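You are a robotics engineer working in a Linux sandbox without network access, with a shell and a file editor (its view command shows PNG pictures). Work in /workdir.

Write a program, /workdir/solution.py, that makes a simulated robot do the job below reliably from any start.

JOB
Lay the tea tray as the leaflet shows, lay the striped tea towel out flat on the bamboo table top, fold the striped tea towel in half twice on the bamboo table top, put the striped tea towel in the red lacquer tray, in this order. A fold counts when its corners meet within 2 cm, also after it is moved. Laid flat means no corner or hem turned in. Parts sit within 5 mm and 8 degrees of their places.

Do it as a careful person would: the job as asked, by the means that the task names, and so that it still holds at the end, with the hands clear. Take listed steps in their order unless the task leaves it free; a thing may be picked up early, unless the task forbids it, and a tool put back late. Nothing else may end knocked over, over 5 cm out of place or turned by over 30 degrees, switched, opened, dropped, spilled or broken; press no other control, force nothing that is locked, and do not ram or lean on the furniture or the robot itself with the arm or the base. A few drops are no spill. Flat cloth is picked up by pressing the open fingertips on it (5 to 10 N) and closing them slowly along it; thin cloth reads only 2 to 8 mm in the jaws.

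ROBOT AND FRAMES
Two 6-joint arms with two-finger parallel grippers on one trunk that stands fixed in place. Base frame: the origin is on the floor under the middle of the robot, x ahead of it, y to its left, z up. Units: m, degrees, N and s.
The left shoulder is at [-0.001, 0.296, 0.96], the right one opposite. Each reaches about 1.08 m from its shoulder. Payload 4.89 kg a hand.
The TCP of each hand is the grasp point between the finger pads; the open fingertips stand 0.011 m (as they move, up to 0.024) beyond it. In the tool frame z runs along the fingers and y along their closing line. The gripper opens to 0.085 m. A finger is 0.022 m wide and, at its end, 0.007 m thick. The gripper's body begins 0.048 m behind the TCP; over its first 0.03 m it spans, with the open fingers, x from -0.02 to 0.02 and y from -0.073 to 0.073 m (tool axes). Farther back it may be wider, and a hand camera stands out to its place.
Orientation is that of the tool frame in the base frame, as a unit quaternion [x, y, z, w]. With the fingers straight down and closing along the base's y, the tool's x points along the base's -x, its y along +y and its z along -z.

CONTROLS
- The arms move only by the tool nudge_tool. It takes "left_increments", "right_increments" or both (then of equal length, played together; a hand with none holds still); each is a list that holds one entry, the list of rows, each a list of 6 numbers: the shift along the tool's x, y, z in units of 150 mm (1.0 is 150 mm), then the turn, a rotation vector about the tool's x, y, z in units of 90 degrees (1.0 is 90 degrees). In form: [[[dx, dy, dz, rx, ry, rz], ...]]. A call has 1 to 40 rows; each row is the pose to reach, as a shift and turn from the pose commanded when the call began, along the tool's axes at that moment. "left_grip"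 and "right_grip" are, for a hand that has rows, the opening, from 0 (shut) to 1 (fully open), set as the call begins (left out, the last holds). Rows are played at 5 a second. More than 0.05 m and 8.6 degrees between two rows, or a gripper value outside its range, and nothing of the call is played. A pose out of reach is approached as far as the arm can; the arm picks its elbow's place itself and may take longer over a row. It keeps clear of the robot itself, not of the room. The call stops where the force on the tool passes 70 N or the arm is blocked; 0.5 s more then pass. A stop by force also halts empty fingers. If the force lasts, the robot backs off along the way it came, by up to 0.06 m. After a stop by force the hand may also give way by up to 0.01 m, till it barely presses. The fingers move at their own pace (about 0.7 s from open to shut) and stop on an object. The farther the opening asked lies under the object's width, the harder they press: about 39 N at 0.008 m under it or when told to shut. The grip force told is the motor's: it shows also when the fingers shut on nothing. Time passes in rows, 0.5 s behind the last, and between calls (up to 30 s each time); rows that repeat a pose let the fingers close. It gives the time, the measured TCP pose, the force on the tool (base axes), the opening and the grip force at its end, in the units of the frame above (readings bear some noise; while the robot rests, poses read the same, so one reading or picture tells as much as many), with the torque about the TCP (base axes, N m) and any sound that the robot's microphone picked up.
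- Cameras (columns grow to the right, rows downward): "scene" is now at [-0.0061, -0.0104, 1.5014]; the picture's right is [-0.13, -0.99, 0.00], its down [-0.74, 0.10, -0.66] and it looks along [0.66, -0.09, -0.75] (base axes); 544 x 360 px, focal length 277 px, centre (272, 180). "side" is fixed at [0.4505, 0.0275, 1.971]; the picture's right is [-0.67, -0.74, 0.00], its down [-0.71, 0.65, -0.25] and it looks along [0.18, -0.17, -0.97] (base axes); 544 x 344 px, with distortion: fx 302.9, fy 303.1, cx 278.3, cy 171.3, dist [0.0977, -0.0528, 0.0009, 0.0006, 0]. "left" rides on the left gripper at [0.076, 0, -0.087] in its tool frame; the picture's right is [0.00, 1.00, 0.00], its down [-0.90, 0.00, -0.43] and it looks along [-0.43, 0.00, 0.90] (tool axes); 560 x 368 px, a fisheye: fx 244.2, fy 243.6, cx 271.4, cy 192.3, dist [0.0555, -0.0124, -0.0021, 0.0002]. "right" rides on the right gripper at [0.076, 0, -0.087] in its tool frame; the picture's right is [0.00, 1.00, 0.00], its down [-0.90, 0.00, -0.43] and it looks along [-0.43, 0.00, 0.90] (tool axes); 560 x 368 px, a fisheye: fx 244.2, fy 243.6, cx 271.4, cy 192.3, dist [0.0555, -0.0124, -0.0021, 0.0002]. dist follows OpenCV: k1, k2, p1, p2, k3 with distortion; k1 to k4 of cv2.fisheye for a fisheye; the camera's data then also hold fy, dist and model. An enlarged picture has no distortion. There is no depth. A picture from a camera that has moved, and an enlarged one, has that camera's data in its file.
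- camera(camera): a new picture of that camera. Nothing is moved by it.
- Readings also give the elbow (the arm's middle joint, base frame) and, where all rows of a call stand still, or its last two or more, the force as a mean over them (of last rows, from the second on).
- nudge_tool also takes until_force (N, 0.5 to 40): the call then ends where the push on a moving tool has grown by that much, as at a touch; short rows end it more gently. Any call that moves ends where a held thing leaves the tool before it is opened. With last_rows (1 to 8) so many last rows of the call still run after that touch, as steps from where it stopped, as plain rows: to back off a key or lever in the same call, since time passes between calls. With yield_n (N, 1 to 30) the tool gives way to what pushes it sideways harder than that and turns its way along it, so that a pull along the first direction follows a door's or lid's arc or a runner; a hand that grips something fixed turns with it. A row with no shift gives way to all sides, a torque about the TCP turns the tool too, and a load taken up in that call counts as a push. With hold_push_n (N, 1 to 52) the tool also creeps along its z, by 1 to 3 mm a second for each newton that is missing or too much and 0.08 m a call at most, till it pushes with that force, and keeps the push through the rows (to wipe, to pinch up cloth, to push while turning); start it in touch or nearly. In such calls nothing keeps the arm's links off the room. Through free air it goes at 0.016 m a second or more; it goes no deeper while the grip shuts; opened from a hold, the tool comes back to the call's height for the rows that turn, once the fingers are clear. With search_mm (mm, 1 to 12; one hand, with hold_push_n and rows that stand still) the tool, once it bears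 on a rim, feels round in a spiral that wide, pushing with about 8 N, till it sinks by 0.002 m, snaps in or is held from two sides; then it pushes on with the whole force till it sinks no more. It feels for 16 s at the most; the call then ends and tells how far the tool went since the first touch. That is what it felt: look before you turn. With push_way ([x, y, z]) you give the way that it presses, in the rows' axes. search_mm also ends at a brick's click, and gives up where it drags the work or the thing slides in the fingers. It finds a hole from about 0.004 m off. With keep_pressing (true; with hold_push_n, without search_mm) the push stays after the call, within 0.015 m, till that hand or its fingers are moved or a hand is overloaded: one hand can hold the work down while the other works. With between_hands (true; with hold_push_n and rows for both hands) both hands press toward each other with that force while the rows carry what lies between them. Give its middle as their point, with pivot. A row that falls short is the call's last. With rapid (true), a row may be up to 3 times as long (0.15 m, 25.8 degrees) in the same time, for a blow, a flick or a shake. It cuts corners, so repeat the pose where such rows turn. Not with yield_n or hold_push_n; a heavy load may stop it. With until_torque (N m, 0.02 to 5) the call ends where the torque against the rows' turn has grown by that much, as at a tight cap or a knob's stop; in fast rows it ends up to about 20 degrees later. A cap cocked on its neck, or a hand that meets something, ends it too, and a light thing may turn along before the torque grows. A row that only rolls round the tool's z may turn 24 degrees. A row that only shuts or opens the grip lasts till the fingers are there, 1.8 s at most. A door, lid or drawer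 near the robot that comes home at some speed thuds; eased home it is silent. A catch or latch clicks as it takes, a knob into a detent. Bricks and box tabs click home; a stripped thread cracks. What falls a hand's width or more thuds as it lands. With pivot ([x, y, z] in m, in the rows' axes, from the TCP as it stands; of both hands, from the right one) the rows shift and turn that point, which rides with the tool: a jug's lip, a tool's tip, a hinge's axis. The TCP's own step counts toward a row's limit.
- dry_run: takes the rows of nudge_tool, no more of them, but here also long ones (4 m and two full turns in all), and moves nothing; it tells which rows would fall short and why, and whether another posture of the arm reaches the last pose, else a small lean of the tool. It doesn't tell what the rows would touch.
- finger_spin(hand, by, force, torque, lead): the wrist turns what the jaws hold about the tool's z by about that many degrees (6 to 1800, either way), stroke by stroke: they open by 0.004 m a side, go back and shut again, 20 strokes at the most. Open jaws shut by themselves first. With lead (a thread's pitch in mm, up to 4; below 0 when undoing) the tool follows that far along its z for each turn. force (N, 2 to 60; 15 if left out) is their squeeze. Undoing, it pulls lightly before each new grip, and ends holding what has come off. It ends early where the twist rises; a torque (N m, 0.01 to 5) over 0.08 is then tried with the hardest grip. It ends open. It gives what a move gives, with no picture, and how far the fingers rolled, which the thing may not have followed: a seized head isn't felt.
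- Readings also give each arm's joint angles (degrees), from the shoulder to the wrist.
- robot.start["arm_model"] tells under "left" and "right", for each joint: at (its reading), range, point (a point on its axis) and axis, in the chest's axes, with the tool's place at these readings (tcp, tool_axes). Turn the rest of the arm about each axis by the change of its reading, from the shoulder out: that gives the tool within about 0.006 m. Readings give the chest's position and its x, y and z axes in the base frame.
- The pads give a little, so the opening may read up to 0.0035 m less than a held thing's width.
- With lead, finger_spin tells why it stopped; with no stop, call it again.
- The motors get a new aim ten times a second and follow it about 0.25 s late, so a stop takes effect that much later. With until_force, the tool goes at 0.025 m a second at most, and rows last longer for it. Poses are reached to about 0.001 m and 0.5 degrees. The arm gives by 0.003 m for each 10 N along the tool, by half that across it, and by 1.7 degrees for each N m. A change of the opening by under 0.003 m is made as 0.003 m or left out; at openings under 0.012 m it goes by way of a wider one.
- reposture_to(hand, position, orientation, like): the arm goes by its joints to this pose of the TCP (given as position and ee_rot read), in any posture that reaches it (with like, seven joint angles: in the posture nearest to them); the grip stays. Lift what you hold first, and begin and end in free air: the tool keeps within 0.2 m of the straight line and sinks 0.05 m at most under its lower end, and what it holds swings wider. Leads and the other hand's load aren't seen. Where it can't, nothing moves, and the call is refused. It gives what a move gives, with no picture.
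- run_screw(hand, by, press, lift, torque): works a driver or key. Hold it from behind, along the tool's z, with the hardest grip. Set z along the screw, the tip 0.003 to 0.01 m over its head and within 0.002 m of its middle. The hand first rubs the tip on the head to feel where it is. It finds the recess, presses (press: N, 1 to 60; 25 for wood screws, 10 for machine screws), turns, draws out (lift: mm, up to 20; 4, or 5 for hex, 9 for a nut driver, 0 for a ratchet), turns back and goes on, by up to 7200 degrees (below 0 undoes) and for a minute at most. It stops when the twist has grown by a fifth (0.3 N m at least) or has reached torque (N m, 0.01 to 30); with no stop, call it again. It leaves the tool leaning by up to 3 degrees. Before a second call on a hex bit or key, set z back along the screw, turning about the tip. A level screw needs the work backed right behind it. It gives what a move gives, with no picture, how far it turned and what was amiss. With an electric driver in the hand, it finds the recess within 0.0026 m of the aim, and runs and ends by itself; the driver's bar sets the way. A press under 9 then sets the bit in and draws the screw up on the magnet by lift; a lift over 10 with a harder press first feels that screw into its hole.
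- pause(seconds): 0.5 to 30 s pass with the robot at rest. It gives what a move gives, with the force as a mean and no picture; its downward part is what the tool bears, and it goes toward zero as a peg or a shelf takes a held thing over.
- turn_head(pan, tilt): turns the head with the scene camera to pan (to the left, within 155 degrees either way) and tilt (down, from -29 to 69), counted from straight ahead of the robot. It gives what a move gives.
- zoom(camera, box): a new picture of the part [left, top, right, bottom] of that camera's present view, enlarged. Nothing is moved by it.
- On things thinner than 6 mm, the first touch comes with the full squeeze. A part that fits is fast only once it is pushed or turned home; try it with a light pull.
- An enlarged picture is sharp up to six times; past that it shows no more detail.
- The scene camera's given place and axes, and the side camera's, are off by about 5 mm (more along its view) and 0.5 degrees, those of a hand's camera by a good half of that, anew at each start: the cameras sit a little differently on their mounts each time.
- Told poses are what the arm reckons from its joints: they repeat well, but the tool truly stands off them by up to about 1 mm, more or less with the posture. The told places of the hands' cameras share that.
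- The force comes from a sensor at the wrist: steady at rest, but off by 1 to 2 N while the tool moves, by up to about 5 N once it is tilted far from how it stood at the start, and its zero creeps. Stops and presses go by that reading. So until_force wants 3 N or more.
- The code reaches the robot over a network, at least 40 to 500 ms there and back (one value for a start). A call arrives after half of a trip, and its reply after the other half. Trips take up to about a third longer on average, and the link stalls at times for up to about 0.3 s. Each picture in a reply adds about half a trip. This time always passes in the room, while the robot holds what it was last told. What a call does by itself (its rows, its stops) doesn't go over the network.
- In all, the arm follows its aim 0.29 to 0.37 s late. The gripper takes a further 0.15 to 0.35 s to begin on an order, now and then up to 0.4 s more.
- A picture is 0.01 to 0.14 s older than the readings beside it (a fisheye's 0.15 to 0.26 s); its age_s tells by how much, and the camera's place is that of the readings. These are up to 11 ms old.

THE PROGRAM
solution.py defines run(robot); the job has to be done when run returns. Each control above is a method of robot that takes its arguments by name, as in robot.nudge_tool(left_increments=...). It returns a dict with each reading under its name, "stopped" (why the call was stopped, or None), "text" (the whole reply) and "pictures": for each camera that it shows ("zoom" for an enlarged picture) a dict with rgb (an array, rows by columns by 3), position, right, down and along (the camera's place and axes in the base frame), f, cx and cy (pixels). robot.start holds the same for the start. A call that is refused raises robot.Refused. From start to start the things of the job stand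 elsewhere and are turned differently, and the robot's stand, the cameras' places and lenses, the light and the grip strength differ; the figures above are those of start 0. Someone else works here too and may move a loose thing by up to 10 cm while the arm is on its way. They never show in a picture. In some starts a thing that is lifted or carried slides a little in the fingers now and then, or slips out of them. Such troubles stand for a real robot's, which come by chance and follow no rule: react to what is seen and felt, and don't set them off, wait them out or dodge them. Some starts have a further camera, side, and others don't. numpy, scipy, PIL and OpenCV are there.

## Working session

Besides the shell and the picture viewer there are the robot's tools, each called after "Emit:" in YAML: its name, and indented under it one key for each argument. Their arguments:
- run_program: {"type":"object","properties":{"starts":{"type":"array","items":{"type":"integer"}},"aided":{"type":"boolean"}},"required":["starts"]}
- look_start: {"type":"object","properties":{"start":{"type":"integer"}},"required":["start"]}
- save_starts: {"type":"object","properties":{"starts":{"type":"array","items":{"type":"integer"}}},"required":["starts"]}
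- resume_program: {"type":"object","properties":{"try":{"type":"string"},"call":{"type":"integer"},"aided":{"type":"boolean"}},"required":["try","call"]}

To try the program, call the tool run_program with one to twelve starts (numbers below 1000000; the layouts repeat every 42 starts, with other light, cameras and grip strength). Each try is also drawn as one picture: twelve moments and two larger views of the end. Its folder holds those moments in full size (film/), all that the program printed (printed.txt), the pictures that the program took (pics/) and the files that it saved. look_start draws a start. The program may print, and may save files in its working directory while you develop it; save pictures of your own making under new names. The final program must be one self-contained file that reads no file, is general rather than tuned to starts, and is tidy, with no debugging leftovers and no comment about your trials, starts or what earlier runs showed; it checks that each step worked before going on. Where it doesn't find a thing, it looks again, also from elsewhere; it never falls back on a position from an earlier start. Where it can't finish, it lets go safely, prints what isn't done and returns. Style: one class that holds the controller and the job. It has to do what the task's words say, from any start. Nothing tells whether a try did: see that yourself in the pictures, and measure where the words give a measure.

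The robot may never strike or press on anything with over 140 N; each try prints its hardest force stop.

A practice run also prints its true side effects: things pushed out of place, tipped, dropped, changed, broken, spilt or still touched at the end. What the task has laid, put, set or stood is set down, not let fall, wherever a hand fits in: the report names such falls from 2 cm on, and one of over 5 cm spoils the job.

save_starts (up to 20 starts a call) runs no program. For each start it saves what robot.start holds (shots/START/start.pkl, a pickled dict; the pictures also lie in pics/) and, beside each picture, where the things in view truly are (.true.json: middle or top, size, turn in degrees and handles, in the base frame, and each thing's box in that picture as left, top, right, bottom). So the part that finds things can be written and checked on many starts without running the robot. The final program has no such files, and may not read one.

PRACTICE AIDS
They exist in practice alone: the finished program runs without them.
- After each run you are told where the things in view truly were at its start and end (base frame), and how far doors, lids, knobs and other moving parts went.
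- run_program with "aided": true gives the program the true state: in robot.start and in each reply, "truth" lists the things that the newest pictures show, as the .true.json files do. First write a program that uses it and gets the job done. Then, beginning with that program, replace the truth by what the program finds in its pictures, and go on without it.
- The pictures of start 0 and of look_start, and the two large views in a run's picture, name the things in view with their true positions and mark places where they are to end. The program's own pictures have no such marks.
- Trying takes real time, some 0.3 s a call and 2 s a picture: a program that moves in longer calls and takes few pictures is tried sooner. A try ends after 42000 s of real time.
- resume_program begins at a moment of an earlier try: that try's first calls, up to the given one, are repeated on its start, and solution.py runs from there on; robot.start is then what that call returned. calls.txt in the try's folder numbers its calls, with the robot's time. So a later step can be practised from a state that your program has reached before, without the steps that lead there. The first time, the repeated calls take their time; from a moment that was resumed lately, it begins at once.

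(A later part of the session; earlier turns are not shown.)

```bash
cd /workdir && sed -n 420,502p src/60_cloth.py; cat src/00_head.py; cat src/30_clothvision.py
```

```text
            end = vec(sheet[1:3].mean(0) + SIDE[hand] * half * unit(sheet[2] - sheet[1]), TABLE + 0.006)
            end[:2] += corners[hand][0] - start[0] - 0.003, -0.002
            held, last = vec(way - 90, lean * towards(way)), vec(TURNED[hand], 0, -BRUSH * SIDE[hand])
            turns = [held + rolled * (last - held) for _, _, rolled in PAGE]
            paths[hand] = [self.leaned(hand, start + share * (end - start) + height * Z, turn[0], turn[1:], 0)
                           for (share, height, _), turn in zip(PAGE, turns)]
        self.carry(paths, speed=0.1, hold=1)
        self.set_grip(HANDS, 0.02, hold=4)
        self.move({h: [self.shifted(h, (0, 0.032 * SIDE[h], 0.008))] for h in HANDS}, speed=0.05)
        return self.folded(QUARTERED[::-1])

    def slip_off(self, hands, by):
        """Opens the fingers just enough to leave a fold lying, and draws them away."""
        self.move({h: [self.shifted(h, 0.007 * Z)] for h in hands}, speed=0.01, grip=0.022, hold=4)
        self.lift_off(hands, by, speed=0.06)

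    def folded(self, size, **tolerances):
        sheet = lies_as(self.survey(), size, **tolerances)
        if sheet is None:
            raise RuntimeError("the fold came out uneven")
        return sheet

    def put_in_tray(self, sheet):
        """Takes the folded towel where its corners meet and draws it low over the rim, so that it never hangs.
        It trails like a cart, and so comes square in the tray at the end of a pull along the diagonal."""
        sheet = self.turn_to_edge(sheet, QUARTERED, 1, self.lane)
        middle, turn = self.find_red_tray()
        self.rest("right")
        self.scoop({"left": self.scoop_poses("left", sheet[3, 1], -45, 40, lower=1)})
        yaw, goal = self.at("left")[3], vec(middle, TABLE) + rot(Z, turn) @ (0.05, 0.068, 0.013)
        spots, swings = min((trailing_track(self.tip("left"), goal, turn + way) for way in range(38, 58, 2)),
                            key=lambda track: abs(track[1][-1] - turn + 87))
        path = [self.leaned("left", spot, yaw + swing, BRUSH * towards(yaw + swing - 90), 0)
                for spot, swing in zip(spots, swings)]
        self.carry({"left": path}, speed=0.06, turn=25, hold=1)
        self.slip_off(["left"], vec(0.025 * towards(turn + 45), 0.035))
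        self.settle_in_tray()

    def settle_in_tray(self):
        """Sees that the towel lies folded within the tray, and slides it to the middle if it hangs over the rim."""
        for _ in range(3):
            middle = self.red_tray[0]
            pic = self.look_down(middle - (0, 0.08), 0.45, 0.25)
            view = towel_view(pic, middle, 0.2, self.front, height=RED_FLOOR + 0.004)
            sheet = lies_as(view, QUARTERED[::-1], over=0.007)
            if sheet is None:
                break
            middle, turn = self.red_tray = find_red_tray(pic, middle) or self.find_red_tray()
            if depth_in(self.red_tray, sheet).min() > -0.003:
                return
            spin = turn + 90 - heading(sheet[2:].sum(0) - sheet[:2].sum(0))
            self.slide(sheet.mean(0), 0, [vec(middle + 0.008 * unit(middle - sheet.mean(0)), spin)])
        raise RuntimeError("the towel came to lie untidily in the tray")

    # ---------------------------------------------------------------- the job

    def put_towel_away(self):
        self.find_red_tray()
        for lying in ["heaped"] + 5 * ["folded"]:
            try:
                return self.put_in_tray(self.second_fold(self.first_fold(self.spread_towel(lying))))
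            except RuntimeError as trouble:
                self.recover(trouble)
        raise RuntimeError("the towel would not stay neatly folded")

    def work(self):
        """Does the steps in their order; where one can't be finished, lets go and says what isn't done."""
        steps = (("finding the table and the tea tray", self.find_workplace, self.put_part_down),
                 ("laying the tea tray", self.lay_tea_tray, self.put_part_down),
                 ("spreading and folding the towel into the red tray", self.put_towel_away, self.put_towel_down),
                 ("seeing that the tea tray is still laid", self.lay_tea_tray, self.put_part_down))
        troubles = (RuntimeError, self.robot.Refused)
        for number, (_, step, let_go) in enumerate(steps):
            try:
                step()
            except troubles as trouble:
                print(f"Stopped, as {trouble}. Not done: {'; '.join(name for name, _, _ in steps[number:])}.")
                with contextlib.suppress(*troubles):
                    let_go()
                break
        for hand in HANDS if self.tray is not None else ():
            with contextlib.suppress(*troubles):
                self.rest(hand)
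"""Lay the tea tray, then spread the tea towel, fold it twice and put it in the red tray."""
import contextlib

import cv2
import numpy as np
from scipy import ndimage, optimize
from scipy.spatial.transform import Rotation

X, Y, Z = np.eye(3)
HANDS = ("left", "right")
OTHER = {"left": "right", "right": "left"}
SIDE = {"left": 1, "right": -1}
OPEN = 0.085
JOINT_MARGINS = np.array([(3, -3), (3, -3), (18, -5.5), (3, -3), (3, -3), (3, -3)])
TABLE = 0.74
LINK_RADII = np.array([0.07, 0.063, 0.055, 0.05])
WALL_MARGIN = 0.012
# The wrist has to stay ahead of this x or above this z, or it meets the trunk.
TRUNK = (0.25, 0.865)
SHOULDER_ROOM = 0.35

# The tea set. The tray's axes: x along its length toward the cups, y to the left of that.
TRAY_HALF, TRAY_TOP, RECESS_FLOOR = np.array([0.1125, 0.07]), 0.023, 0.018
RECESSES = np.array([(-0.0565, 0.0), (0.0495, -0.026), (0.018, 0.0335), (0.0805, 0.0335)])
RECESS_RADII = (0.0268, 0.0165, 0.0165, 0.0165)
# ring: radius and height of the edge that a part is measured by; grip: width and height of the place
# where it is held; low: how far down on it the fingers come; play: the room it has in its seat.
PARTS = {
    "teapot": {"radius": 0.033, "height": 0.055, "ring": (0.0204, 0.055), "grip": (0.066, 0.030),
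               "low": 0.013, "play": 0.004},
    "lid": {"radius": 0.0245, "height": 0.028, "ring": (0.0248, 0.007), "grip": (0.0146, 0.025),
            "low": 0.015, "play": 0.002},
    "cup": {"radius": 0.025, "height": 0.033, "ring": (0.0252, 0.033), "grip": (0.049, 0.032),
            "low": 0.013, "play": 0.003},
}
# Spout and handle as chains of balls: distance from the pot's axis, height, radius.
SPOUT = np.array([(32, 24, 6.5), (47, 30, 5.2), (56, 50, 3.5)]) / 1000
HANDLE = np.array([(-30, 41, 3.7), (-46, 44, 3.7), (-54, 39, 3.7), (-55, 28, 3.7),
                   (-50, 21, 3.7), (-33, 18, 3.7)]) / 1000
LID_SEAT = 0.048
# The leaflet's order: each part with its recess and its height over the table.
PLACES = (("teapot", 0, RECESS_FLOOR), ("lid", 0, RECESS_FLOOR + LID_SEAT),
          ("cup", 1, RECESS_FLOOR), ("cup", 2, RECESS_FLOOR), ("cup", 3, RECESS_FLOOR))
MAP_STEP = 0.0025
TRAVEL = TABLE + 0.15
GRIP_PLAY = 0.015
HOVER = 0.016
LEFT_REST = np.array([0.5, 0.25, 1.05, 0, 0, 0])

# The towel: length and width, and the openings that pinch it up and that start a fold.
TOWEL = np.array([0.355, 0.298])
HALVED, QUARTERED = TOWEL / (2, 1), TOWEL / 2
PINCH, CREASE = 0.042, 0.035
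# How far an end juts over the table's edge; heading and lean of the fingers that take it; their yaw once it is turned.
JUT, SCOOP, TURNED = 0.021, {"left": (-76, 40), "right": (87, 45)}, {"left": -5, "right": -163}
# The way of a finger under that end: how far inside the corner, how high over the table, and the opening.
SCOOPING = np.array([(-5, 0, 66), (-5, -33, 66), (23, -33, 66), (23, -6, 66),
                     (21, -4, 46), (20, -2, 28), (19, 1, 13), (19, 5, 0)]) / 1000
# The way of an end that is turned over: its share of the towel's length, its height, and its share of the roll.
PAGE = ((0.06, 0.045, 0.2), (0.3, 0.1, 0.5), (0.5, 0.115, 0.6), (0.7, 0.09, 0.7), (0.95, 0.025, 0.95), (1, 0, 1))
# Fingertips that turn the towel on the table have to turn this much farther than it.
SLIP = 1.1
# The folded towel, drawn by a corner, swings about a point this far behind the fingers.
TRAILING = 0.125
VIEW_STEP = 0.0015
RED_TRAY, RED_FLOOR, RED_RIM = np.array([0.245, 0.215]), 0.004, 0.018
# The stages of the way along which cloth is laid out, and the fingers' lean at its end.
LAYING, BRUSH = np.array([0, 0.1, 0.25, 0.45, 0.65, 0.85, 1]), 35


def towel_view(pic, centre, half, front, back=np.inf, height=0.002):
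    """The table from above: its points, and which of them are towel, teal cloth, paper, and in view.
    What is pale before the table's front or behind the leaflet's foot is no stripe."""
    points = grid(centre, half, VIEW_STEP, TABLE + height)
    tone, seen = sample(pic, points)
    made = materials(tone)
    teal = grown(grown(made["teal"] & seen & (tone[..., 0] < 0.75), -1), 1)
    green, blue = hues(tone)
    pale = (green > 0.08) & (blue > 0.19) & (blue + green > 0.29) & seen & (points[..., 0] > front)
    cloth = grown(grown(teal | pale & grown(teal, 11) & (points[..., 0] < back - 0.004), 2), -2)
    cloth = grown(grown(ndimage.binary_fill_holes(cloth), -1), 1)
    paper = grown(largest(grown(pale & ~cloth, -4), points[..., 0] > back), 4)
    return {"points": points, "towel": largest(cloth, teal), "teal": teal, "paper": paper, "seen": seen}


def covered(view):
    """The area that the towel covers, as a share of its whole."""
    return view["towel"].sum() * VIEW_STEP ** 2 / TOWEL.prod()


def extent(view):
    """The towel's greatest length as it lies."""
    return np.ptp(view["points"][view["towel"]][:, :2] @ towards(np.arange(0, 180, 10)).T, axis=0).max()


def outline(view):
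    """The towel's outline in even steps, anticlockwise, and where it is the towel's own edge."""
    contours, _ = cv2.findContours(view["towel"].astype(np.uint8), cv2.RETR_EXTERNAL, cv2.CHAIN_APPROX_NONE)
    if not contours or len(contours[0]) < 60:
        return np.zeros((0, 2)), np.zeros(0, bool)
    j, i = contours[0][:, 0].T
    line = ndimage.gaussian_filter1d(view["points"][i, j, :2], 1.0, axis=0, mode="wrap")
    own = ndimage.binary_erosion(view["seen"], iterations=3)[i, j]
    along = vec(0, np.cumsum(norm(np.diff(line, axis=0))))
    even = np.arange(0, along[-1], VIEW_STEP)
    return np.stack([np.interp(even, along, c) for c in line.T], 1), np.interp(even, along, own) > 0.5


def stripe_edges(view, inside):
    """The stripes' edges within a mask, as complex numbers: the squares of the tone's slopes."""
    gx, gy = np.gradient(cv2.GaussianBlur(view["teal"].astype(np.float32), (0, 0), 1.5))
    return ((gx + 1j * gy) ** 2)[inside]


def stripe_heading(view, centre, radius):
    """Which way the stripes run about a point."""
    inside = grown(view["towel"], -3) & (norm(view["points"][..., :2] - centre[:2]) < radius)
    return np.angle(stripe_edges(view, inside).sum(), deg=True) / 2 + 90


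def rucked(view):
    """Whether stripes bend or break off well inside the outline, as they do where the top layer is out of place."""
    edges = stripe_edges(view, grown(view["towel"], -8))
    askew = np.abs(np.angle(edges * edges.sum().conj(), deg=True)) > 50
    return np.sqrt(np.abs(edges[askew])).sum() * VIEW_STEP > 0.02


def find_tips(view):
    """The points of the outline as (tip, inward way, flaw); a true corner lying flat has a flaw under 1.
    The tip is where the hems meet, even if the cloth is curled there."""
    line, own = outline(view)
    before, after = (np.roll(line, k, axis=0) - line for k in (22, -22))
    angles = (heading(before.T) - heading(after.T)) % 360
    tips, steps = [], np.arange(12, 32)
    for i in np.flatnonzero((angles < 135) & (angles == ndimage.minimum_filter1d(angles, 31, mode="wrap"))):
        arms = [(i + side * steps) % len(line) for side in (-1, 1)]
        if not own[i] or own[np.hstack(arms)].mean() < 0.7:
            continue
        fits = [np.polyfit(steps, line[arm], 1) for arm in arms]
        (a, p), (b, q) = [(unit(slope), start) for slope, start in fits]
        bent = max(norm(np.vander(steps, 2) @ fit - line[arm]).max() for fit, arm in zip(fits, arms))
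        meeting = p + a * np.linalg.lstsq(np.c_[a, -b], q - p, rcond=None)[0][0]
        blunt, inward = norm(meeting - line).min(), unit(a + b)
        flaws = (abs((heading(a) - heading(b)) % 360 - 90) / 20, bent / 0.003, blunt / 0.015)
        tips.append((meeting if blunt < 0.014 else line[i], inward, norm(flaws)))
    return tips


def end_of(view, line, way):
    """The towel's outermost point in some way, and the way from there into the cloth."""
    tip = line[np.argmax(line @ way)]
    cloth = view["points"][view["towel"]][:, :2]
    return tip, unit(cloth[norm(cloth - tip) < 0.05].mean(0) - tip)


def plain_length(view, start, way):
    """How far a narrow band runs from a point before it meets a stripe or leaves the cloth."""
    band = np.arange(0.01, 0.15, VIEW_STEP)[:, None, None] * towards(way) + np.outer((-0.004, 0.004), towards(way + 90))
    cells = np.moveaxis((start + band - view["points"][0, 0, :2]) / VIEW_STEP, -1, 0)
    return VIEW_STEP * np.cumprod(ndimage.map_coordinates(view["teal"], cells, order=0).all(1)).sum()


def short_edges(view):
    """The short edges that lie in the open, the clearest first; no stripe crosses the cloth beside them.
    For each: the hand for its corner, the corner, the ways along it and into the cloth, and its other end."""
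    (line, _), edges = outline(view), []
    for tip, middle, flaw in find_tips(view):
        for hand in HANDS:
            along, inward = towards(heading(middle) + 45 * SIDE[hand] * np.array([1, -1]))
            plain = max(plain_length(view, tip + depth * inward, heading(along) + askew)
                        for depth in (0.02, 0.026) for askew in (-8, 0, 8))
            beside = (np.abs((line - tip) @ inward) < 0.07) & (norm(line - tip) < TOWEL[1] + 0.02)
            end = end_of(view, line[beside], along - 0.3 * inward)
            lacking = abs(norm(end[0] - tip) - TOWEL[1])
            if flaw < 2 and plain > 0.07 and lacking < 0.08:
                edges.append((flaw + 20 * lacking - 10 * plain, hand, tip, along, inward, end))
    return [edge[1:] for edge in sorted(edges, key=lambda edge: edge[0])]


def lies_open(view):
    """Whether most of the towel is spread, with its stripes running across the table's depth."""
    middle = view["points"][view["towel"]].mean(0)
    return covered(view) > 0.65 and abs(wrap(stripe_heading(view, middle, 0.12) - 90, 180)) < 30


def edge_ends(view, way):
    """For each hand, its corner of the edge that faces that way: (tip, way along the hem, way inward)."""
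    (line, _), tips, ends = outline(view), find_tips(view), {}
    turn = wrap(stripe_heading(view, line.mean(0), 0.12) - 90, 180)
    for hand in HANDS:
        outward = towards(heading(way + SIDE[hand] * Y) + turn)
        end = line[np.argmax(line @ outward)]
        near = [t for t in tips if norm(t[0] - end) < 0.025 and t[1] @ outward < -0.9]
        tip, inward, _ = min(near + [(end, -outward, 3.0)], key=lambda t: t[2])
        ends[hand] = (tip, *towards(heading(inward) + 45 * SIDE[hand] * way[0] * np.array([1, -1])))
    return ends


def fit_sheet(view):
    """The four corners of the towel as it lies (near right, far right, far left, near left), and the
    largest distance between its outline and the straight sides, away from the corners."""
    line, own = outline(view)
    if len(line) == 0 or own.mean() < 0.9:
        return None
    box = cv2.boxPoints(cv2.minAreaRect(line.astype(np.float32))).astype(float)
    corners = box[np.argsort(heading((box - box.mean(0)).T))]
    for _ in range(2):
        sides = []
        nearest = side_distances(line, corners).argmin(0)
        for k in range(4):
            if np.sum(nearest == k) < 10:
                return None
            sides.append(cv2.fitLine(1000 * line[nearest == k], cv2.DIST_HUBER, 0, 0.01, 0.001).reshape(2, 2))
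        corners = np.array([p + a * np.linalg.lstsq(np.c_[a, -b], q - p, rcond=None)[0][0]
                            for (a, p), (b, q) in zip(np.roll(sides, 1, axis=0), sides)]) / 1000
    plain = line[norm(line - corners[:, None]).min(0) > 0.04]
    return corners, side_distances(plain, corners).min(0).max(initial=0)


def lies_as(view, size, slack=0.016, blunt=0.013, over=0.012):
    """The towel's corners if it covers a neat rectangle of that size (along x, along y), else None."""
    sheet, uneven = fit_sheet(view) or (None, np.inf)
    if uneven > slack or corner_gaps(view, sheet).max() > blunt or rucked(view):
        return None
    excess = norm(np.roll(sheet, -1, axis=0) - sheet) - np.tile(size, 2)
    return sheet if -slack < excess.min() and excess.max() < over else None


def corner_gaps(view, sheet):
    """How far the cloth stays from each corner; a curled one leaves a gap."""
    return norm(outline(view)[0] - sheet[:, None]).min(1)


def side_distances(points, corners):
    sides = (np.roll(corners, -1, axis=0) - corners)[:, None]
    offsets = points - corners[:, None]
    share = np.clip((offsets * sides).sum(-1) / (sides ** 2).sum(-1), 0, 1)
    return norm(offsets - share[..., None] * sides)


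def find_red_tray(pic, centre):
    """The red tray's middle and the heading of its length, or None."""
    points = grid(centre, 0.35, VIEW_STEP, TABLE + RED_RIM)
    tone, seen = sample(pic, points)
    red = largest(grown(grown(grown(materials(tone)["red"] & seen, 3), -6), 3))
    if red.sum() < 0.25 * RED_TRAY.prod() / VIEW_STEP ** 2:
        return None
    middle, size, angle = cv2.minAreaRect(points[red][:, :2].astype(np.float32))
    if np.abs(np.sort(size)[::-1] - RED_TRAY).max() > 0.015:
        return None
    return np.array(middle), wrap(angle + 90 * (size[0] < size[1]), 180)


def depth_in(red_tray, points):
    """How far inside the red tray's outline points lie."""
    middle, turn = red_tray
    return (RED_TRAY / 2 - np.abs((points[..., :2] - middle) @ rot(Z, turn)[:2, :2])).min(-1)
```

```bash
cd /workdir && cat src/40_ctrl.py; cat dev/hooks.py; cat dev/e9.py; cat dev/e23.py
```

```text
class TeaJob:
    """The controller and the job. A step that can't be done raises RuntimeError."""

    def __init__(self, robot):
        self.robot = robot
        self.first = self.now = robot.start
        chest = np.array(robot.start["chest position"])
        self.arm = {h: arm_chain(robot.start["arm_model"][h], chest) for h in HANDS}
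        self.mount = {h: np.zeros(6) for h in HANDS}
        self.wall = None
        self.front = None
        self.back = None
        self.tray = None
        self.seated = {}
        self.red_tray = None
        self.lane = None

    # ---------------------------------------------------------------- moving

    def call(self, name, **arguments):
        reply = getattr(self.robot, name)(**arguments)
        if "left_position" in reply:
            self.now = reply
        return reply

    def frame(self, hand):
        return np.array(self.now[hand + "_position"]), Rotation.from_quat(self.now[hand + "_ee_rot"]).as_matrix()

    def at(self, hand):
        return pose_of(*self.frame(hand))

    def tip(self, hand):
        tcp, R = self.frame(hand)
        return tcp + fingertip(self.opening(hand)) * R[:, 2]

    def opening(self, hand):
        return self.now[hand + "_gripper_width"]

    def joints(self, hand):
        return np.array(self.now[hand + "_joint angles"])[self.arm[hand]["keep"]]

    def posture(self, hand, p):
        """The joint angles at a pose; None if it is out of reach."""
        arm = self.arm[hand]
        seed = arm["at"].copy()
        seed[-1] += np.sign(arm["axis"][-1][2]) * (p[3] - pose_of(arm["tcp"], arm["axes"])[3])
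        return inverse(arm, p, seed)

    def gap_between(self, poses):
        """How far the two arms stay from each other at their poses."""
        a, b = (np.vstack([arm_balls(self.arm[h], self.posture(h, p)),
                           np.pad(p[:3] + hand_hull(PINCH) @ axes(p).T, ((0, 0), (0, 1)))]) for h, p in poses.items())
        return (norm(a[:, None, :3] - b[:, :3]) - a[:, 3:] - b[:, 3]).min()

    def wall_room(self, hand, p, opening=OPEN):
        """How far arm and hand stay from the wall at a pose; None if it is out of reach."""
        arm, joints = self.arm[hand], self.posture(hand, p)
        if joints is None:
            return None
        if self.wall is None:
            return np.inf
        points = forward(arm, joints)[2]
        if (points[4, ::2] < TRUNK).all() or norm(points[4] - self.arm[OTHER[hand]]["point"][0]) < SHOULDER_ROOM:
            return None
        return min((points[2:, 1] - LINK_RADII).min(), (p[:3] + hand_hull(opening) @ axes(p).T)[:, 1].min()) - self.wall

    def possible(self, hand, p, opening=OPEN, margin=WALL_MARGIN):
        room = self.wall_room(hand, p, opening)
        return room is not None and room >= margin

    def leaned(self, hand, spot, yaw=0.0, lean=(0.0, 0.0), opening=OPEN):
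        """A pose with the fingertips at a spot, leaning as little more as reach and wall require."""
        outward = unit(spot[:2] - self.arm[hand]["point"][0][:2])
        more = [d * way for d in range(5, 61, 5) for way in (outward, -Y[:2], unit(outward - Y[:2]), -outward)]
        for extra in [np.zeros(2)] + more:
            p = tip_pose(spot, yaw, lean + extra, opening)
            if self.possible(hand, p, opening):
                return p
        raise RuntimeError(f"the {hand} hand can't reach {np.round(spot, 2)}")

    def move(self, paths, speed=0.22, turn=38.0, grip=None, hold=0, **options):
        """Leads one or both hands through lists of poses; tells why they were stopped, or None."""
        knots = {h: np.vstack([self.at(h), path]) for h, path in paths.items()}
        seconds = 1e-3
        for k in knots.values():
            d = np.diff(k, axis=0)
            swing = np.hypot(d[:, 3], norm(d[:, 4:])) + 0.3 * np.minimum(np.abs(d[:, 3]), norm(d[:, 4:]))
            seconds = np.maximum(seconds, np.maximum(norm(d[:, :3]) / speed, swing / turn))
        times = vec(0, np.cumsum(seconds))
        count = int(np.ceil(times[-1] * 5))
        steps = np.ones(1) if times[-1] < 0.1 else vec(0.5, np.ones(count - 1), 0.5)
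        moments = np.cumsum(vec(steps, np.zeros(hold))) / steps.sum() * times[-1]
        rows = {h: np.stack([np.interp(moments, times, c) for c in k.T], 1) for h, k in knots.items()}
        return self.play(rows, grip, **options)

    def play(self, rows, grip=None, **options):
        for hand, poses in rows.items():
            limit = min(0.002, (self.wall_room(hand, self.at(hand), self.opening(hand)) or 0) - 0.002)
            rooms = [self.wall_room(hand, p, self.opening(hand)) for p in poses[::-3]]
            if any(room is not None and room < limit for room in rooms):
                raise RuntimeError(f"the {hand} arm's way leads into the wall")
        count = len(next(iter(rows.values())))
        for part in np.array_split(np.arange(count), int(np.ceil(count / 40))):
            arguments = dict(options)
            for hand, poses in rows.items():
                tcp, R = self.frame(hand)
                arguments[hand + "_increments"] = [[
                    vec((p[:3] - tcp) @ R / 0.15, rotvec(R.T @ axes(p)) / (np.pi / 2)).tolist() for p in poses[part]]]
                if grip is not None:
                    arguments[hand + "_grip"] = float(np.clip(grip / OPEN, 0, 1))
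            stopped = self.call("nudge_tool", **arguments)["stopped"]
            if stopped:
                return stopped
            if not options and any(norm((self.at(h) - poses[part[-1]])[:3]) > 0.025 for h, poses in rows.items()):
                return "out of reach"
        return None

    def go(self, hand, *path, **how):
        return self.move({hand: path}, **how)

    def shifted(self, hand, by):
        return self.at(hand) + vec(by, 0, 0, 0)

    def set_grip(self, hands, opening, **how):
        return self.move({h: [self.at(h)] for h in hands}, grip=opening, **how)

    # ---------------------------------------------------------------- looking

    def look(self, hand, at=None, radius=None):
        """A picture from a hand's camera; with a point and a radius, an enlarged one of that spot."""
        tcp, R = self.frame(hand)
        if at is None:
            pic = self.call("camera", camera=hand)["pictures"][hand]
        else:
            pic = self.call("zoom", camera=hand, box=self.zoom_box(hand, at, radius))["pictures"]["zoom"]
        pic = remounted(pic, self.mount[hand])
        ahead = [b for b in self.arm_blocks(OTHER[hand]) if ((b - pic["position"]) @ pic["along"]).min() > 0.02]
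        pic["mask"] = unhidden(pic, [*(tcp + finger_blocks(self.opening(hand)) @ R.T), *ahead])
        pic["tone"] = (pic["rgb"].astype(np.float32) + 1) / wood_colour(pic["rgb"], pic["mask"])
        return pic

    def arm_blocks(self, hand):
        tcp, R = self.frame(hand)
        hull = hand_hull(self.opening(hand))
        ball = [vec(np.cos(up) * towards(a), np.sin(up)) for a in range(0, 360, 45) for up in (-1, 0, 1)]
        return [*(tcp + finger_blocks(self.opening(hand)) @ R.T), tcp + hull[hull[:, 2] < -0.069] @ R.T,
                *(b[:3] + 1.1 * b[3] * np.array(ball) for b in arm_balls(self.arm[hand], self.joints(hand)))]

    def zoom_box(self, hand, at, radius):
        first, (tcp, R) = self.first, self.frame(hand)
        wide = first["pictures"][hand]
        spot = first[hand + "_position"] + Rotation.from_quat(first[hand + "_ee_rot"]).apply((at - tcp) @ R)
        size = np.array(wide["rgb"].shape[1::-1])
        half = np.clip(wide["f"] * np.arctan(radius / norm(spot - wide["position"])), 35, size[1] / 2)
        middle = np.clip(project(wide, spot), half, size - half)
        return [int(v) for v in vec(middle - half, middle + half)]
V={}; LIMIT=4800
trace('lower_part','take_part','set_part_down','locate','inspect_tray','hang_taut','take_ends','lay_doubled','take_short_edge','take_edge','draw_over_edge','lay_flat','stroke_out','take_outermost','put_leaflet_back','put_towel_down','put_in_tray','settle_in_tray','find_red_tray','lay_tea_tray')
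_brief=brief
def brief(v): return 'view' if isinstance(v,dict) and 'towel' in v else _brief(v)
def carry(s,*a,**k):
    try: TeaJob.carry(s,*a,**k)
    finally: s.snap('carry')
def pinch(s,p,*a,**k):
    n=s.n
    try: TeaJob.pinch(s,p,*a,**k)
    finally: s.log('pinch',brief(p),'retry' if s.n-n>5+5*k.get('layered',0) else '',[s.opening(h) for h in p])
    if 'layered' in k or 'force' in k: peek(s,'pinched',list(p),.06)
def slip_off(s,hands,by):
    peek(s,'laid',hands,.09); TeaJob.slip_off(s,hands,by)
def survey(s,*a):
    old,s.tag=s.tag,'survey'; v=TeaJob.survey(s,*a); s.tag=old; return v
Dev.carry=carry; Dev.pinch=pinch; Dev.survey=survey; Dev.slip_off=slip_off; _lies=lies_as
def lies_as(view,size,*tol,**k):
    r=fit_sheet(view); ok=_lies(view,size,*tol,**k); S.cloth('check%d'%round(np.log2(TOWEL.prod()/size.prod())))
    S.log('SHEET',ok is not None,r and (np.round(1000*norm(r[0]-np.roll(r[0],-1,0))).tolist(),brief(r[1]),np.round(1000*norm(outline(view)[0]-r[0][:,None]).min(1)).tolist()),'area %.3f'%(view['towel'].sum()*VIEW_STEP**2/size.prod())); checkpoint(S)
    if time.time()-S.t0>LIMIT and size.prod()>.1: raise KeyError('time')
    return ok
def peek(s,tag,hands=('right',),r=.07):
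    old,s.tag=s.tag,tag
    for h in hands: s.look(h,s.tip(h),r)
    s.tag=old; s.cloth(tag); s.log('   tips',[np.round(1000*(s.tip(h)-(s.front,s.wall,TABLE))).tolist() for h in HANDS],[s.now[h+'_force'] for h in HANDS])
def meet(s,tag):
    c=np.array(s.truth['striped tea towel'][0]['own_corners']); d=norm(c[:,None]-c)[np.triu_indices(4,1)]
    s.log('MEET',tag,np.round(1000*d).astype(int).tolist())
def scoop(s,c):
    try: TeaJob.scoop(s,c)
    finally: peek(s,'faces',list(c),.06)
Dev.scoop=scoop
def run(robot):
    global S
    s=S=Dev(robot)
    try:
        s.work(); s.log('END')
        if time.time()-s.t0<2400:
            s.put_in_tray(s.second_fold(s.first_fold(s.spread_towel('folded')))); s.log('END')
    except Exception: print(traceback.format_exc())
def run(robot):
    global S
    s=S=resumed(robot)
    call=Dev.call
    def c(s,name,**k):
        r=call(s,name,**k)
        if 'hold_push_n' in k: s.log('   push',k['hold_push_n'],round(1000*(s.tip('left')[2]-TABLE),1),s.now['left_force'],s.now['left_wrist_torque'],brief(s.at('left')[3:]))
        return r
    Dev.call=c
    try: s.put_in_tray(s.second_fold(s.folded(HALVED))); meet(s,'end')
    except Exception: print(traceback.format_exc())
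```

```bash
cd /workdir && ls runs | tail -20 && cut -c1-260 runs/051_start23/printed.txt | head -100; cat dev/debug.py | head -120
```

```text
044_start30
044_start5
045_start29
046_start29
047_start14
048_start14
049_start0
049_start10
049_start13
049_start15
049_start19
049_start2
049_start23
049_start28
049_start3
049_start4
049_start6
049_start8
050_start23
051_start23


import time, pickle, traceback
np.set_printoptions(precision=4, suppress=True, linewidth=200)
class Dev(TeaJob):
    def __init__(s, robot):
        s.t0 = time.time(); s.n = 0; s.truth = {}; s.tag = ''
        s.note(robot.start)
        super().__init__(robot)
    def note(s, r):
        names = {t['name'] for t in r.get('truth', [])}
        for n in names: s.truth[n] = [t for t in r['truth'] if t['name'] == n]
    def call(s, name, **kw):
        r = super().call(name, **kw); s.n += 1; s.note(r)
        if r.get('stopped') and 'as much as was asked' not in r['stopped']: s.log('STOP', r['stopped'])
        for k in r:
            if 'sound' in k or 'heard' in k or 'short' in k: s.log(k, r[k])
        return r
    def log(s, *a): print(f"[{s.n}|{s.now['time_s']:.0f}s|{time.time()-s.t0:.0f}]", *a)
    def look(s, hand, *a, **k): return s.keep(super().look(hand, *a, **k), hand)
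    def look_ahead(self, at, radius):
        """An enlarged picture of a spot from the head's camera."""
        wide = self.first["pictures"]["scene"]
        size = np.array(wide["rgb"].shape[1::-1])
        half = wide["f"] * radius / norm(at - wide["position"])
        middle = np.clip(project(wide, at), half, size - half)
        pic = self.call("zoom", camera="scene", box=[int(v) for v in vec(middle - half, middle + half)])["pictures"]["zoom"]
        ahead = [b for h in HANDS for b in self.arm_blocks(h) if ((b - pic["position"]) @ pic["along"]).min() > 0.02]
        pic["mask"] = unhidden(pic, ahead)
        pic["tone"] = (pic["rgb"].astype(np.float32) + 1) / wood_colour(pic["rgb"], pic["mask"])
        return self.keep(pic,'scene')

    def gap(s):
        B=[np.vstack([arm_balls(s.arm[h],s.joints(h)),np.c_[s.frame(h)[0]+hand_hull(s.opening(h))@s.frame(h)[1].T,np.zeros(len(hand_hull(0)))]]) for h in HANDS]
        return (norm(B[0][:,None,:3]-B[1][None,:,:3])-B[0][:,3:]-B[1][:,3]).min()
    def play(s, rows, grip=None, **o):
        r=super().play(rows,grip,**o)
        for h,p in rows.items():
            e=norm(s.at(h)[:3]-p[-1][:3])
            if e>.008 and not o: s.log('SHORT',h,brief(p[-1]),brief(s.at(h)),[(k,v) for k,v in s.now.items() if 'reach' in k],s.joints(h).round())
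        if s.gap()<.015: s.log('GAP',s.gap())
        return r
    def cloth(s,tag):
        t=s.truth.get('striped tea towel')
        if t: s.log('TOWEL',tag,np.round((np.array(t[0]['own_corners'])-(s.front,s.wall,TABLE))*1000).astype(int).tolist(),t[0]['lies_open'],t[0]['top_z'],[s.opening(h) for h in HANDS])
    def snap(s,tag,z=.82):
        old,s.tag=s.tag,'snap'; s.look_ahead(vec(s.front+.17,s.wall+.5,z),.36); s.tag=old; s.cloth(tag)
    def keep(s, pic, hand):
        d = {k: v for k, v in pic.items() if k not in ('tone','rgb','mask')}
        d.update(png=cv2.imencode('.png',np.dstack([pic['rgb'],pic['mask']]))[1], truth=dict(s.truth), hand=hand, tag=s.tag, now={k:v for k,v in s.now.items() if k not in('pictures','truth')})
        pickle.dump(d, open(f'look{s.n:03d}.pkl', 'wb'))
        return pic

def brief(v):
    if isinstance(v, dict): return 'pic' if 'rgb' in v else {k: brief(x) for k, x in v.items()}
    if isinstance(v, np.ndarray): return v.round(4).tolist() if v.size <= 12 else f'arr{v.shape}'
    if isinstance(v, (list, tuple)): return [brief(x) for x in v[:8]]
    if isinstance(v, (float, np.floating)): return round(float(v), 4)
    if isinstance(v, np.bool_): return bool(v)
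    return v
def trace(*names):
    for name in names:
        def wrapit(name=name):
            f = getattr(TeaJob, name)
            def g(s, *a, **k):
                old, s.tag = s.tag, name
                r = f(s, *a, **k); s.tag = old
                s.log(name, brief(a), '->', brief(r)); return r
            setattr(Dev, name, g)
        wrapit()
def tracef(*names):
    for name in names:
        def wrapit(name=name):
            f = globals()[name]
            def g(*a, **k):
                r = f(*a, **k); print('   ', name, brief(a), '->', brief(r)); return r
            globals()[name] = g
        wrapit()
_logfile = open('log.txt', 'w')
_print = print
def print(*a, **k): _print(*a, **k, file=_logfile, flush=True)

import base64, zlib, types
def checkpoint(s, name=''):
    d = {k: v for k, v in s.__dict__.items() if k not in ('robot', 'first', 'now', 't0')}
    pickle.dump(d, open(f'state{s.n:03d}.pkl', 'wb')); s.log('CHECKPOINT', s.n, name)
def resumed(robot):
    first, state = pickle.loads(zlib.decompress(base64.b64decode(BLOB)))
    s = Dev(types.SimpleNamespace(start=first)); s.robot = robot; s.__dict__.update(state)
    s.call('pause', seconds=0.5)
    return s
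```

```bash
cd /workdir && python3 dev/f5.py 049 | cut -c1-900; cat dev/f5.py; cat dev/f3.py
```

```text
0: TEA@148 D O F flat@206 h13 h15 h15 q23/23 q22/22 q25/23 q26/25X [298: the towel came to lie untidily in the] p p p p p D O D O F flat@455 h18/11 h18/11 h23/8 q15 q14 q17/8 q17/12 TEA@553 **END@554 2988s**
     
2: TEA@92 D O F flat@155 s flat@166 h24/15 h24/14 h24/15 h24/15 q21/13 q19/13 q23/13 q13 TEA@275 **END@276 1248s**
      p p D p p p D O F flat@415 s s flat@434 O F flat@472 s flat@483 h16/11 h16/11 h16/10 q22/16 q21/14 q27/11 q18/12 **END@576 2981s**
     
3: TEA@92 D O F flat@150 s flat@161 h16/12 h18/13 h16/12 q18/14 q19/15 q22/12 q14 TEA@259 **END@260 1208s**
      p D O F O F flat@369 s flat@380 h5 h4 h4 q12 q8 q11 q6 **END@472 2395s**
     
4: TEA@88 D p p p D O F flat@215 h13 h13 h13 q17/14 q16/14 q19/13 q14 TEA@314 **END@315 1630s**
      p D O flat@363 s flat@374 h4 h6 h10 q8 q7 q7 q10 **END@467 2439s**
     
6: TEA@111 D O F flat@169 h7 h8 h9 h8 h8 [224: the towel would not come to lie at th] p p D O F flat@295 s s flat@314 h14 h14 h13 h13 h13 [369: the towel would not come to lie at th] p p [393: the towel has left the fingers.] p p p p D p p p p p D p p p p p D p p p p p D D p [774: the towel has left the fingers.] p D O KeyError: 'time'
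8: TEA@92 D O F flat@150 h11 h11 h12 h12 h11 q17/12 q16/10 q21/8 q11 TEA@269 **END@270 1177s**
      p p D O F flat@354 h8 h8 h8 h15 h15 RuntimeError: the towel would not come to lie at the table's edge
10: TEA@93 D O F O F [195: the towel has left the fingers.] p D p D O F flat@286 s flat@297 h10 h10 h9 q15 q14 q17/9 q14 TEA@396 **END@397 2272s**
      p p p p D O D O D O F flat@568 s flat@579 h24/11 h25/12 h25/13 q17/13 q16/12 q19/11 q16 **END@672 3998s**
     
13: TEA@92 D O F flat@150 h10 h10 h10 q19/18X [202: the fold came out uneven.] p p p D O D O D O D O F D O F flat@436 s flat@447 h5 h5 h11 h16/8 h16 q47/45 q47/45 q47/43 q265/264X [560: the towel came to lie untidily in the] p p p p D p p p D O D O F flat@773 s flat@784 h11 h11 h10 q23/18 q22/18 q30/17 q21/17 TEA@883 **END@884 4801s**
     
15: TEA@93 D O F flat@151 h9 h9 h14 q14 q11 q18/9 q17/9 q14 TEA@260 **END@261 1234s**
      p p D p D O F flat@375 s flat@386 h17/17X RuntimeError: the fold came out uneven
19: TEA@92 D [118: the towel has left the fingers.] p D O D O F D O F D O D O F O F flat@386 h14 h13 h15 h15 q19/12 q21/13 q22/13 q14X [488: the towel came to lie untidily in the] p p p p p D O F flat@608 s flat@619 h9 h7 h7 q19/14 q19/14X [681: the fold came out uneven.] p p p D O F flat@765 h16/16 h16 h16/16 q34/29X [817: the fold came out uneven.] p p p KeyError: 'time'
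23: TEA@92 D O F flat@150 h13 h12 h14 h14 h15 [205: the towel would not come to lie at th] p p D O F flat@276 s flat@287 h7 h7 h9 h12 h13 [342: the towel would not come to lie at th] p p D O F flat@413 s flat@424 h16 h16/10 h16/9 h16/9 h16/10 [479: the towel would not come to lie at th] p p D O F flat@550 s s flat@569 h15 h16 h16 h15 h16 [624: the towel would not come to lie at th] p p D O F flat@695 s s flat@714 h14 h15 h15 h16/14 h16/14 [769: the towel would not come to lie at th] p p D p D O F flat@868 h5 h4 h4 h4 h4 [923: the towel would not come to lie at th] p Stopped, as the towel would not stay neatly folded. Not done: spreading and fold p **END@926 4623s**
     
28: TEA@92 D O F flat@150 s flat@161 h11 h10 h11 q14 q12 q16/9 q11 TEA@264 **END@265 1210s**
      p p D O F flat@349 s O flat@375 s flat@386 h7 h6X RuntimeError: the fold came out uneven
# compact story of each run
import re,sys,glob,ast,numpy as np
for d in sorted(glob.glob(f'/workdir/runs/{sys.argv[1]}_start*'),key=lambda d:int(d.split('start')[1])):
    out=[]; n=0; k=None
    for l in open(d+'/log.txt'):
        m=re.match(r'\[(\d+)\|\d+s\|(\d+)\] (.*)',l)
        if m: n,t,x=int(m[1]),int(m[2]),m[3]
        else: x=l
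        for a,b in (('lay_doubled','D'),('draw_over_edge','O'),('lay_flat','F'),('stroke_out','s'),('put_towel_down','p')):
            if x.startswith(a): out.append(b)
        if x.startswith('lay_tea_tray'): out.append(f'TEA@{n}')
        if x.startswith('TOWEL check'):
            k=int(x[11]); C=np.array(ast.literal_eval(re.search(r'\[\[.*\]\]',x)[0])); i={0:0,1:1,2:5}[k]
            e3,e2=(np.sort(np.linalg.norm((C[:,None]-C)[...,:j],axis=-1)[np.triu_indices(4,1)])[i] for j in (3,2))
        if x.startswith('SHEET'):
            ok='True' in x[:12]
            if k==0 and ok: out.append(f'flat@{n}')
            if k: out.append(f"{'hq'[k-1]}{e3:.0f}"+(f'/{e2:.0f}' if e3>16 else '')+('' if ok else 'X'))
        if x.startswith('Taking'): out.append(f'[{n}: {x[23:60].strip()}]')
        if x.startswith('STOP') and 'held thing' not in x: out.append(f'[STOP {n} {x[5:90]}]')
        if x.startswith('END'): out.append(f'**END@{n} {t}s**\n     ')
        if re.match(r'\w+Error|Stopped',x): out.append(x.strip()[:80])
    print(d.split('start')[1]+':',*out)
exec(open('/workdir/dev/util.py').read())
def tip(n,h): return np.array(n[h+'_position'])+fingertip(n[h+'_gripper_width'])*Rotation.from_quat(n[h+'_ee_rot']).as_matrix()[:,2]
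for pat in sys.argv[1:]:
  for d in sorted(glob.glob(f'/workdir/runs/{pat}_start*')):
    fs=sorted(glob.glob(d+'/look*.pkl')); P=[pickle.load(open(f,'rb')) for f in fs]
    s=pickle.load(open(sorted(glob.glob(d+'/state*.pkl'))[0],'rb')); O=vec(s['front'],s['wall'],TABLE)
    for i in range(len(P)-3):
        if [p['tag'] for p in P[i:i+4]]==['faces','faces','snap','survey']:
            a,b=P[i+1]['now'],P[i+2]['now']; C=[np.array(p['truth']['striped tea towel'][0]['own_corners'])-O for p in (P[i-1],P[i+1],P[i+2],P[i+3])]
            top=np.argsort(C[0][:,0])[:2]; bot=np.argsort(C[0][:,0])[2:]; top=top[np.argsort(C[3][top,2])]; r=lambda v:str(np.round(1000*v).astype(int).tolist()).replace(', ',' ')
            ref=[k for k in bot if k!=1][0]
            print(d.split('/')[-1].replace('start',''),fs[i][-7:-4],'Fy',[round(n[h+'_force'][1]) for n in (a,b) for h in HANDS],'span',r(np.array([tip(n,'left')[1]-tip(n,'right')[1] for n in (a,b)])),'jut',r(C[0][top][:,::2]),'in hand',r(C[1][top]-(tip(a,'left')-O)),'laid',r((C[2][top]-C[2][ref])[:,:2]),'end',r((C[3][top]-C[3][ref])[:,:2]),'base moved',r((C[3][ref]-C[0][ref])[:2]))
```

```bash
cd /workdir && cut -c1-260 runs/051_start23/log.txt | grep -v push | head -70; python3 dev/f3.py 049 051 | cut -c1-260
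```

```text
[168|383s|2] TOWEL check1 [[39, 625, 1], [41, 616, 10], [39, 320, 3], [37, 328, 1]] 0.51 0.75 [0.022, 0.0848]
[168|383s|2] SHEET True ([177.0, 295.0, 178.0, 307.0], 0.0015, [3.0, 2.0, 1.0, 4.0]) area 1.022
[168|383s|2] CHECKPOINT 168 
[178|411s|39] TOWEL check1 [[330, 581, 1], [322, 580, 10], [29, 611, 3], [36, 611, 1]] 0.51 0.75 [0.0848, 0.0848]
[178|411s|39] SHEET True ([296.0, 176.0, 305.0, 176.0], 0.0023, [1.0, 1.0, 3.0, 4.0]) area 1.012
[178|411s|39] CHECKPOINT 178 
[188|435s|69] TOWEL check1 [[283, 588, 1], [274, 587, 10], [-21, 596, 1], [-13, 597, 1]] 0.51 0.75 [0.0848, 0.0848]
[188|435s|69] SHEET True ([293.0, 176.0, 303.0, 176.0], 0.0184, [5.0, 0.0, 3.0, 4.0]) area 1.001
[188|435s|69] CHECKPOINT 188 
[198|454s|109] TOWEL faces [[282, 589, 1], [273, 587, 10], [-20, 587, 18], [1, 579, 3]] 0.5 0.766 [0.0024, 0.0028]
[198|454s|109]    tips [[-11.0, 577.0, 5.0], [-6.0, 438.0, 9.0]] [[-4.1, -4.3, 0.5], [0.0, 6.0, 0.3]]
[200|461s|138] TOWEL carry [[282, 589, 4], [275, 587, 11], [270, 574, 26], [257, 563, 10]] 0.25 0.773 [0.0024, 0.0032]
[205|477s|163] TOWEL check2 [[283, 596, 1], [275, 594, 10], [285, 584, 5], [266, 572, 15]] 0.27 0.765 [0.02, 0.0852]
[205|477s|163] SHEET True ([149.0, 183.0, 147.0, 179.0], 0.0012, [3.0, 2.0, 6.0, 1.0]) area 1.031
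[205|477s|163] CHECKPOINT 205 
[215|505s|208] TOWEL check2 [[66, 524, 1], [69, 516, 10], [78, 529, 4], [92, 511, 15]] 0.26 0.766 [0.0852, 0.0852]
[215|505s|208] SHEET True ([179.0, 149.0, 184.0, 149.0], 0.0013, [1.0, 3.0, 3.0, 5.0]) area 1.038
[215|505s|208] CHECKPOINT 215 
[225|531s|250] TOWEL check2 [[-21, 541, -3], [-22, 533, 7], [-10, 545, 4], [1, 524, 15]] 0.26 0.766 [0.0852, 0.0852]
[225|531s|250] SHEET True ([169.0, 148.0, 173.0, 150.0], 0.0083, [3.0, 3.0, 4.0, 2.0]) area 0.982
[225|531s|250] CHECKPOINT 225 
[227|534s|252] find_red_tray [] -> [[0.7345, 0.1436], -1.2873]
[237|554s|287] TOWEL faces [[-14, 538, 24], [-16, 533, 22], [-4, 544, 22], [-2, 532, 13]] 0.25 0.764 [0.004, 0.0852]
[237|554s|287]    tips [[-6.0, 525.0, 7.0], [50.0, 191.0, 260.0]] [[-2.2, 0.8, 4.5], [1.1, 0.1, -0.2]]
[240|565s|326] TOWEL carry [[312, 856, 36], [305, 859, 33], [318, 846, 34], [306, 846, 24]] 0.25 0.776 [0.004, 0.0852]
[241|565s|328] TOWEL laid [[312, 856, 36], [305, 859, 33], [318, 846, 34], [306, 846, 24]] 0.25 0.776 [0.004, 0.0852]
[241|565s|328]    tips [[299.0, 850.0, 18.0], [50.0, 191.0, 260.0]] [[-3.6, -1.8, 2.8], [0.8, 0.0, -0.1]]
[246|578s|346] TOWEL check2 [[323, 868, 8], [315, 867, 14], [327, 856, 10], [307, 849, 18]] 0.26 0.767 [0.022, 0.0852]
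[246|578s|346] SHEET True ([147.0, 181.0, 149.0, 178.0], 0.0021, [2.0, 2.0, 6.0, 1.0]) area 1.021
[246|578s|346] CHECKPOINT 246 
[246|578s|346] settle_in_tray [] -> None
[246|578s|346] put_in_tray [[[0.6230999827384949, -0.22669999301433563], [0.7716000080108643, -0.22990000247955322], [0.7746000289916992, -0.04670000076293945], [0.6276999711990356, -0.04740000143647194]]] -> None
[246|578s|346] MEET end [10, 13, 27, 17, 20, 23]
049_0 250 Fy [-4, 5, -5, 6] span [134 130] jut [[-14 8] [-17 -6]] in hand [[-1 14 17] [-4 13 15]] laid [[-7 -15] [1 -16]] end [[7 -6] [12 -11]] base moved [-10 13]
049_0 499 Fy [-2, 3, -2, 3] span [136 134] jut [[-11 13] [-19 -8]] in hand [[4 17 19] [-4 14 16]] laid [[-19 -7] [-7 -10]] end [[-6 -1] [0 -6]] base moved [-3 17]
049_10 341 Fy [-6, 5, -7, 6] span [135 134] jut [[-13 7] [-16 0]] in hand [[3 18 20] [0 14 16]] laid [[-24 -5] [-14 -9]] end [[-10 1] [-5 -5]] base moved [0 17]
049_10 623 Fy [-2, 2, -4, 4] span [136 131] jut [[-13 3] [-12 1]] in hand [[-1 10 12] [3 10 10]] laid [[-12 -14] [-11 -15]] end [[1 -13] [-3 -12]] base moved [-5 9]
049_13 194 Fy [-2, 6, -5, 6] span [139 137] jut [[-19 -2] [-17 -4]] in hand [[-6 10 14] [-5 8 10]] laid [[-12 -16] [-5 -20]] end [[7 -13] [5 -17]] base moved [-6 10]
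049_13 511 Fy [-4, 7, -2, 4] span [136 137] jut [[-20 -1] [-10 -13]] in hand [[-9 21 20] [13 3 -4]] laid [[-12 -17] [-34 -28]] end [[-3 -5] [-29 -32]] base moved [-1 37]
049_13 828 Fy [1, 3, 0, 2] span [139 139] jut [[-20 -4] [-13 1]] in hand [[-8 13 16] [1 14 17]] laid [[11 -13] [-1 -12]] end [[17 -6] [12 -5]] base moved [-9 8]
049_15 195 Fy [-5, 6, -3, 3] span [134 133] jut [[-16 7] [-17 -7]] in hand [[0 15 19] [-3 15 16]] laid [[-13 -12] [-3 -13]] end [[2 -5] [4 -8]] base moved [2 -7]
049_19 440 Fy [0, 0, -2, 2] span [137 134] jut [[-7 2] [-7 0]] in hand [[6 14 15] [8 14 13]] laid [[-14 -10] [-10 -11]] end [[-11 0] [1 2]] base moved [-9 20]
049_19 663 Fy [-2, 2, -4, 4] span [136 132] jut [[-5 -3] [-10 -5]] in hand [[8 11 9] [0 12 14]] laid [[-15 -13] [-13 -10]] end [[-8 -9] [1 -7]] base moved [-3 3]
049_19 809 Fy [-2, 1, -3, 2] span [139 138] jut [[-4 -1] [-16 -3]] in hand [[6 7 7] [-5 0 -10]] laid [[-10 -16] [-11 -25]] end [[-2 -16] [-10 -27]] base moved [-10 5]
049_2 220 Fy [-2, 0, -2, 0] span [139 135] jut [[-20 -3] [-14 -2]] in hand [[-7 10 15] [0 10 12]] laid [[-18 -7] [-19 -9]] end [[-6 2] [-12 4]] base moved [4 15]
049_2 527 Fy [-5, 2, -7, 5] span [133 129] jut [[-11 11] [-20 -2]] in hand [[2 12 14] [-4 12 14]] laid [[-13 -8] [-3 -9]] end [[-2 -6] [3 -9]] base moved [-4 9]
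049_28 205 Fy [-3, 4, -6, 5] span [135 132] jut [[-14 0] [-12 -1]] in hand [[1 15 18] [4 15 14]] laid [[-17 -14] [-12 -17]] end [[4 -6] [4 -9]] base moved [-9 2]
049_3 205 Fy [-4, 4, -6, 7] span [137 133] jut [[-18 2] [-10 1]] in hand [[-3 11 14] [4 10 11]] laid [[-16 -13] [-18 -15]] end [[-3 -8] [-12 -8]] base moved [-1 7]
049_3 424 Fy [-2, 3, -7, 6] span [135 130] jut [[-17 -3] [-15 0]] in hand [[-3 9 11] [-1 11 14]] laid [[-7 -12] [-14 -9]] end [[-2 -4] [-4 0]] base moved [-2 1]
049_4 259 Fy [-4, 5, -4, 5] span [136 132] jut [[-16 9] [-8 0]] in hand [[-2 10 13] [7 12 11]] laid [[-5 -12] [-8 -13]] end [[7 -12] [-1 -12]] base moved [-6 9]
049_4 418 Fy [-5, 4, -6, 7] span [135 131] jut [[-17 7] [-19 -3]] in hand [[-3 12 16] [-5 10 13]] laid [[-9 -10] [-3 -13]] end [[2 -3] [1 -6]] base moved [1 -8]
049_8 214 Fy [-2, 1, -3, 2] span [135 131] jut [[-13 9] [-18 -1]] in hand [[0 15 18] [-3 15 17]] laid [[-15 -10] [-7 -12]] end [[0 -2] [4 -6]] base moved [-2 10]
051_23 197 Fy [-4, 6, -4, 6] span [139 135] jut [[-21 1] [-13 1]] in hand [[-9 10 13] [12 2 -2]] laid [[-12 -15] [-25 -26]] end [[2 -12] [-17 -24]] base moved [0 8]
```

```bash
cd /workdir && cat dev/lk2.py; cat dev/t45.py; python3 dev/lk2.py 4 420 051_23:188-205 049_13:502-519 049_19:800-817
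```

```text
# usage: lk2.py cols width run:lo-hi ...
exec(open('/workdir/dev/util.py').read())
a=sys.argv; w=int(a[2]); L=[]
for spec in a[3:]:
    r,g=spec.split(':'); lo,hi=map(int,(g.split('-')*2)[:2])
    L+=[lookpic(f) for f in sorted(glob.glob(f'/workdir/runs/{r.replace("_","_start")}/look*.pkl')) if lo<=int(f.split('look')[-1][:-4])<=hi]
im=lambda p:cv2.resize(p['rgb'],(w,w*p['rgb'].shape[0]//p['rgb'].shape[1]),interpolation=cv2.INTER_AREA)
montage([im(p) for p in L],'view/m.jpg',int(a[1]),1,[p['file'].split('start')[-1][:-4].replace('look','')+' '+p['tag'] for p in L])
exec(open('/workdir/dev/util.py').read())
# crop RUN_START:n,n  x y r (relative to front, wall)
a=sys.argv; ims=[];lab=[]
for spec in a[2:]:
    r,ns,xy=spec.split(':'); x,y,rad=map(float,xy.split(','))
    d=f'/workdir/runs/{r.replace("_","_start")}'
    S=pickle.load(open(sorted(glob.glob(d+'/state*.pkl'))[0],'rb'))
    for n in ns.split(','):
        p=lookpic(d+f'/look{int(n):03d}.pkl'); pts=grid(vec(S['front']+x/1000,S['wall']+y/1000),rad/1000,rad/200000,TABLE+.002)
        t,s=sample(p,pts); ims.append(flip(disp(t))); lab.append(r+':'+n)
montage(ims,'/workdir/view/m.jpg',int(a[1]),1,lab)
```

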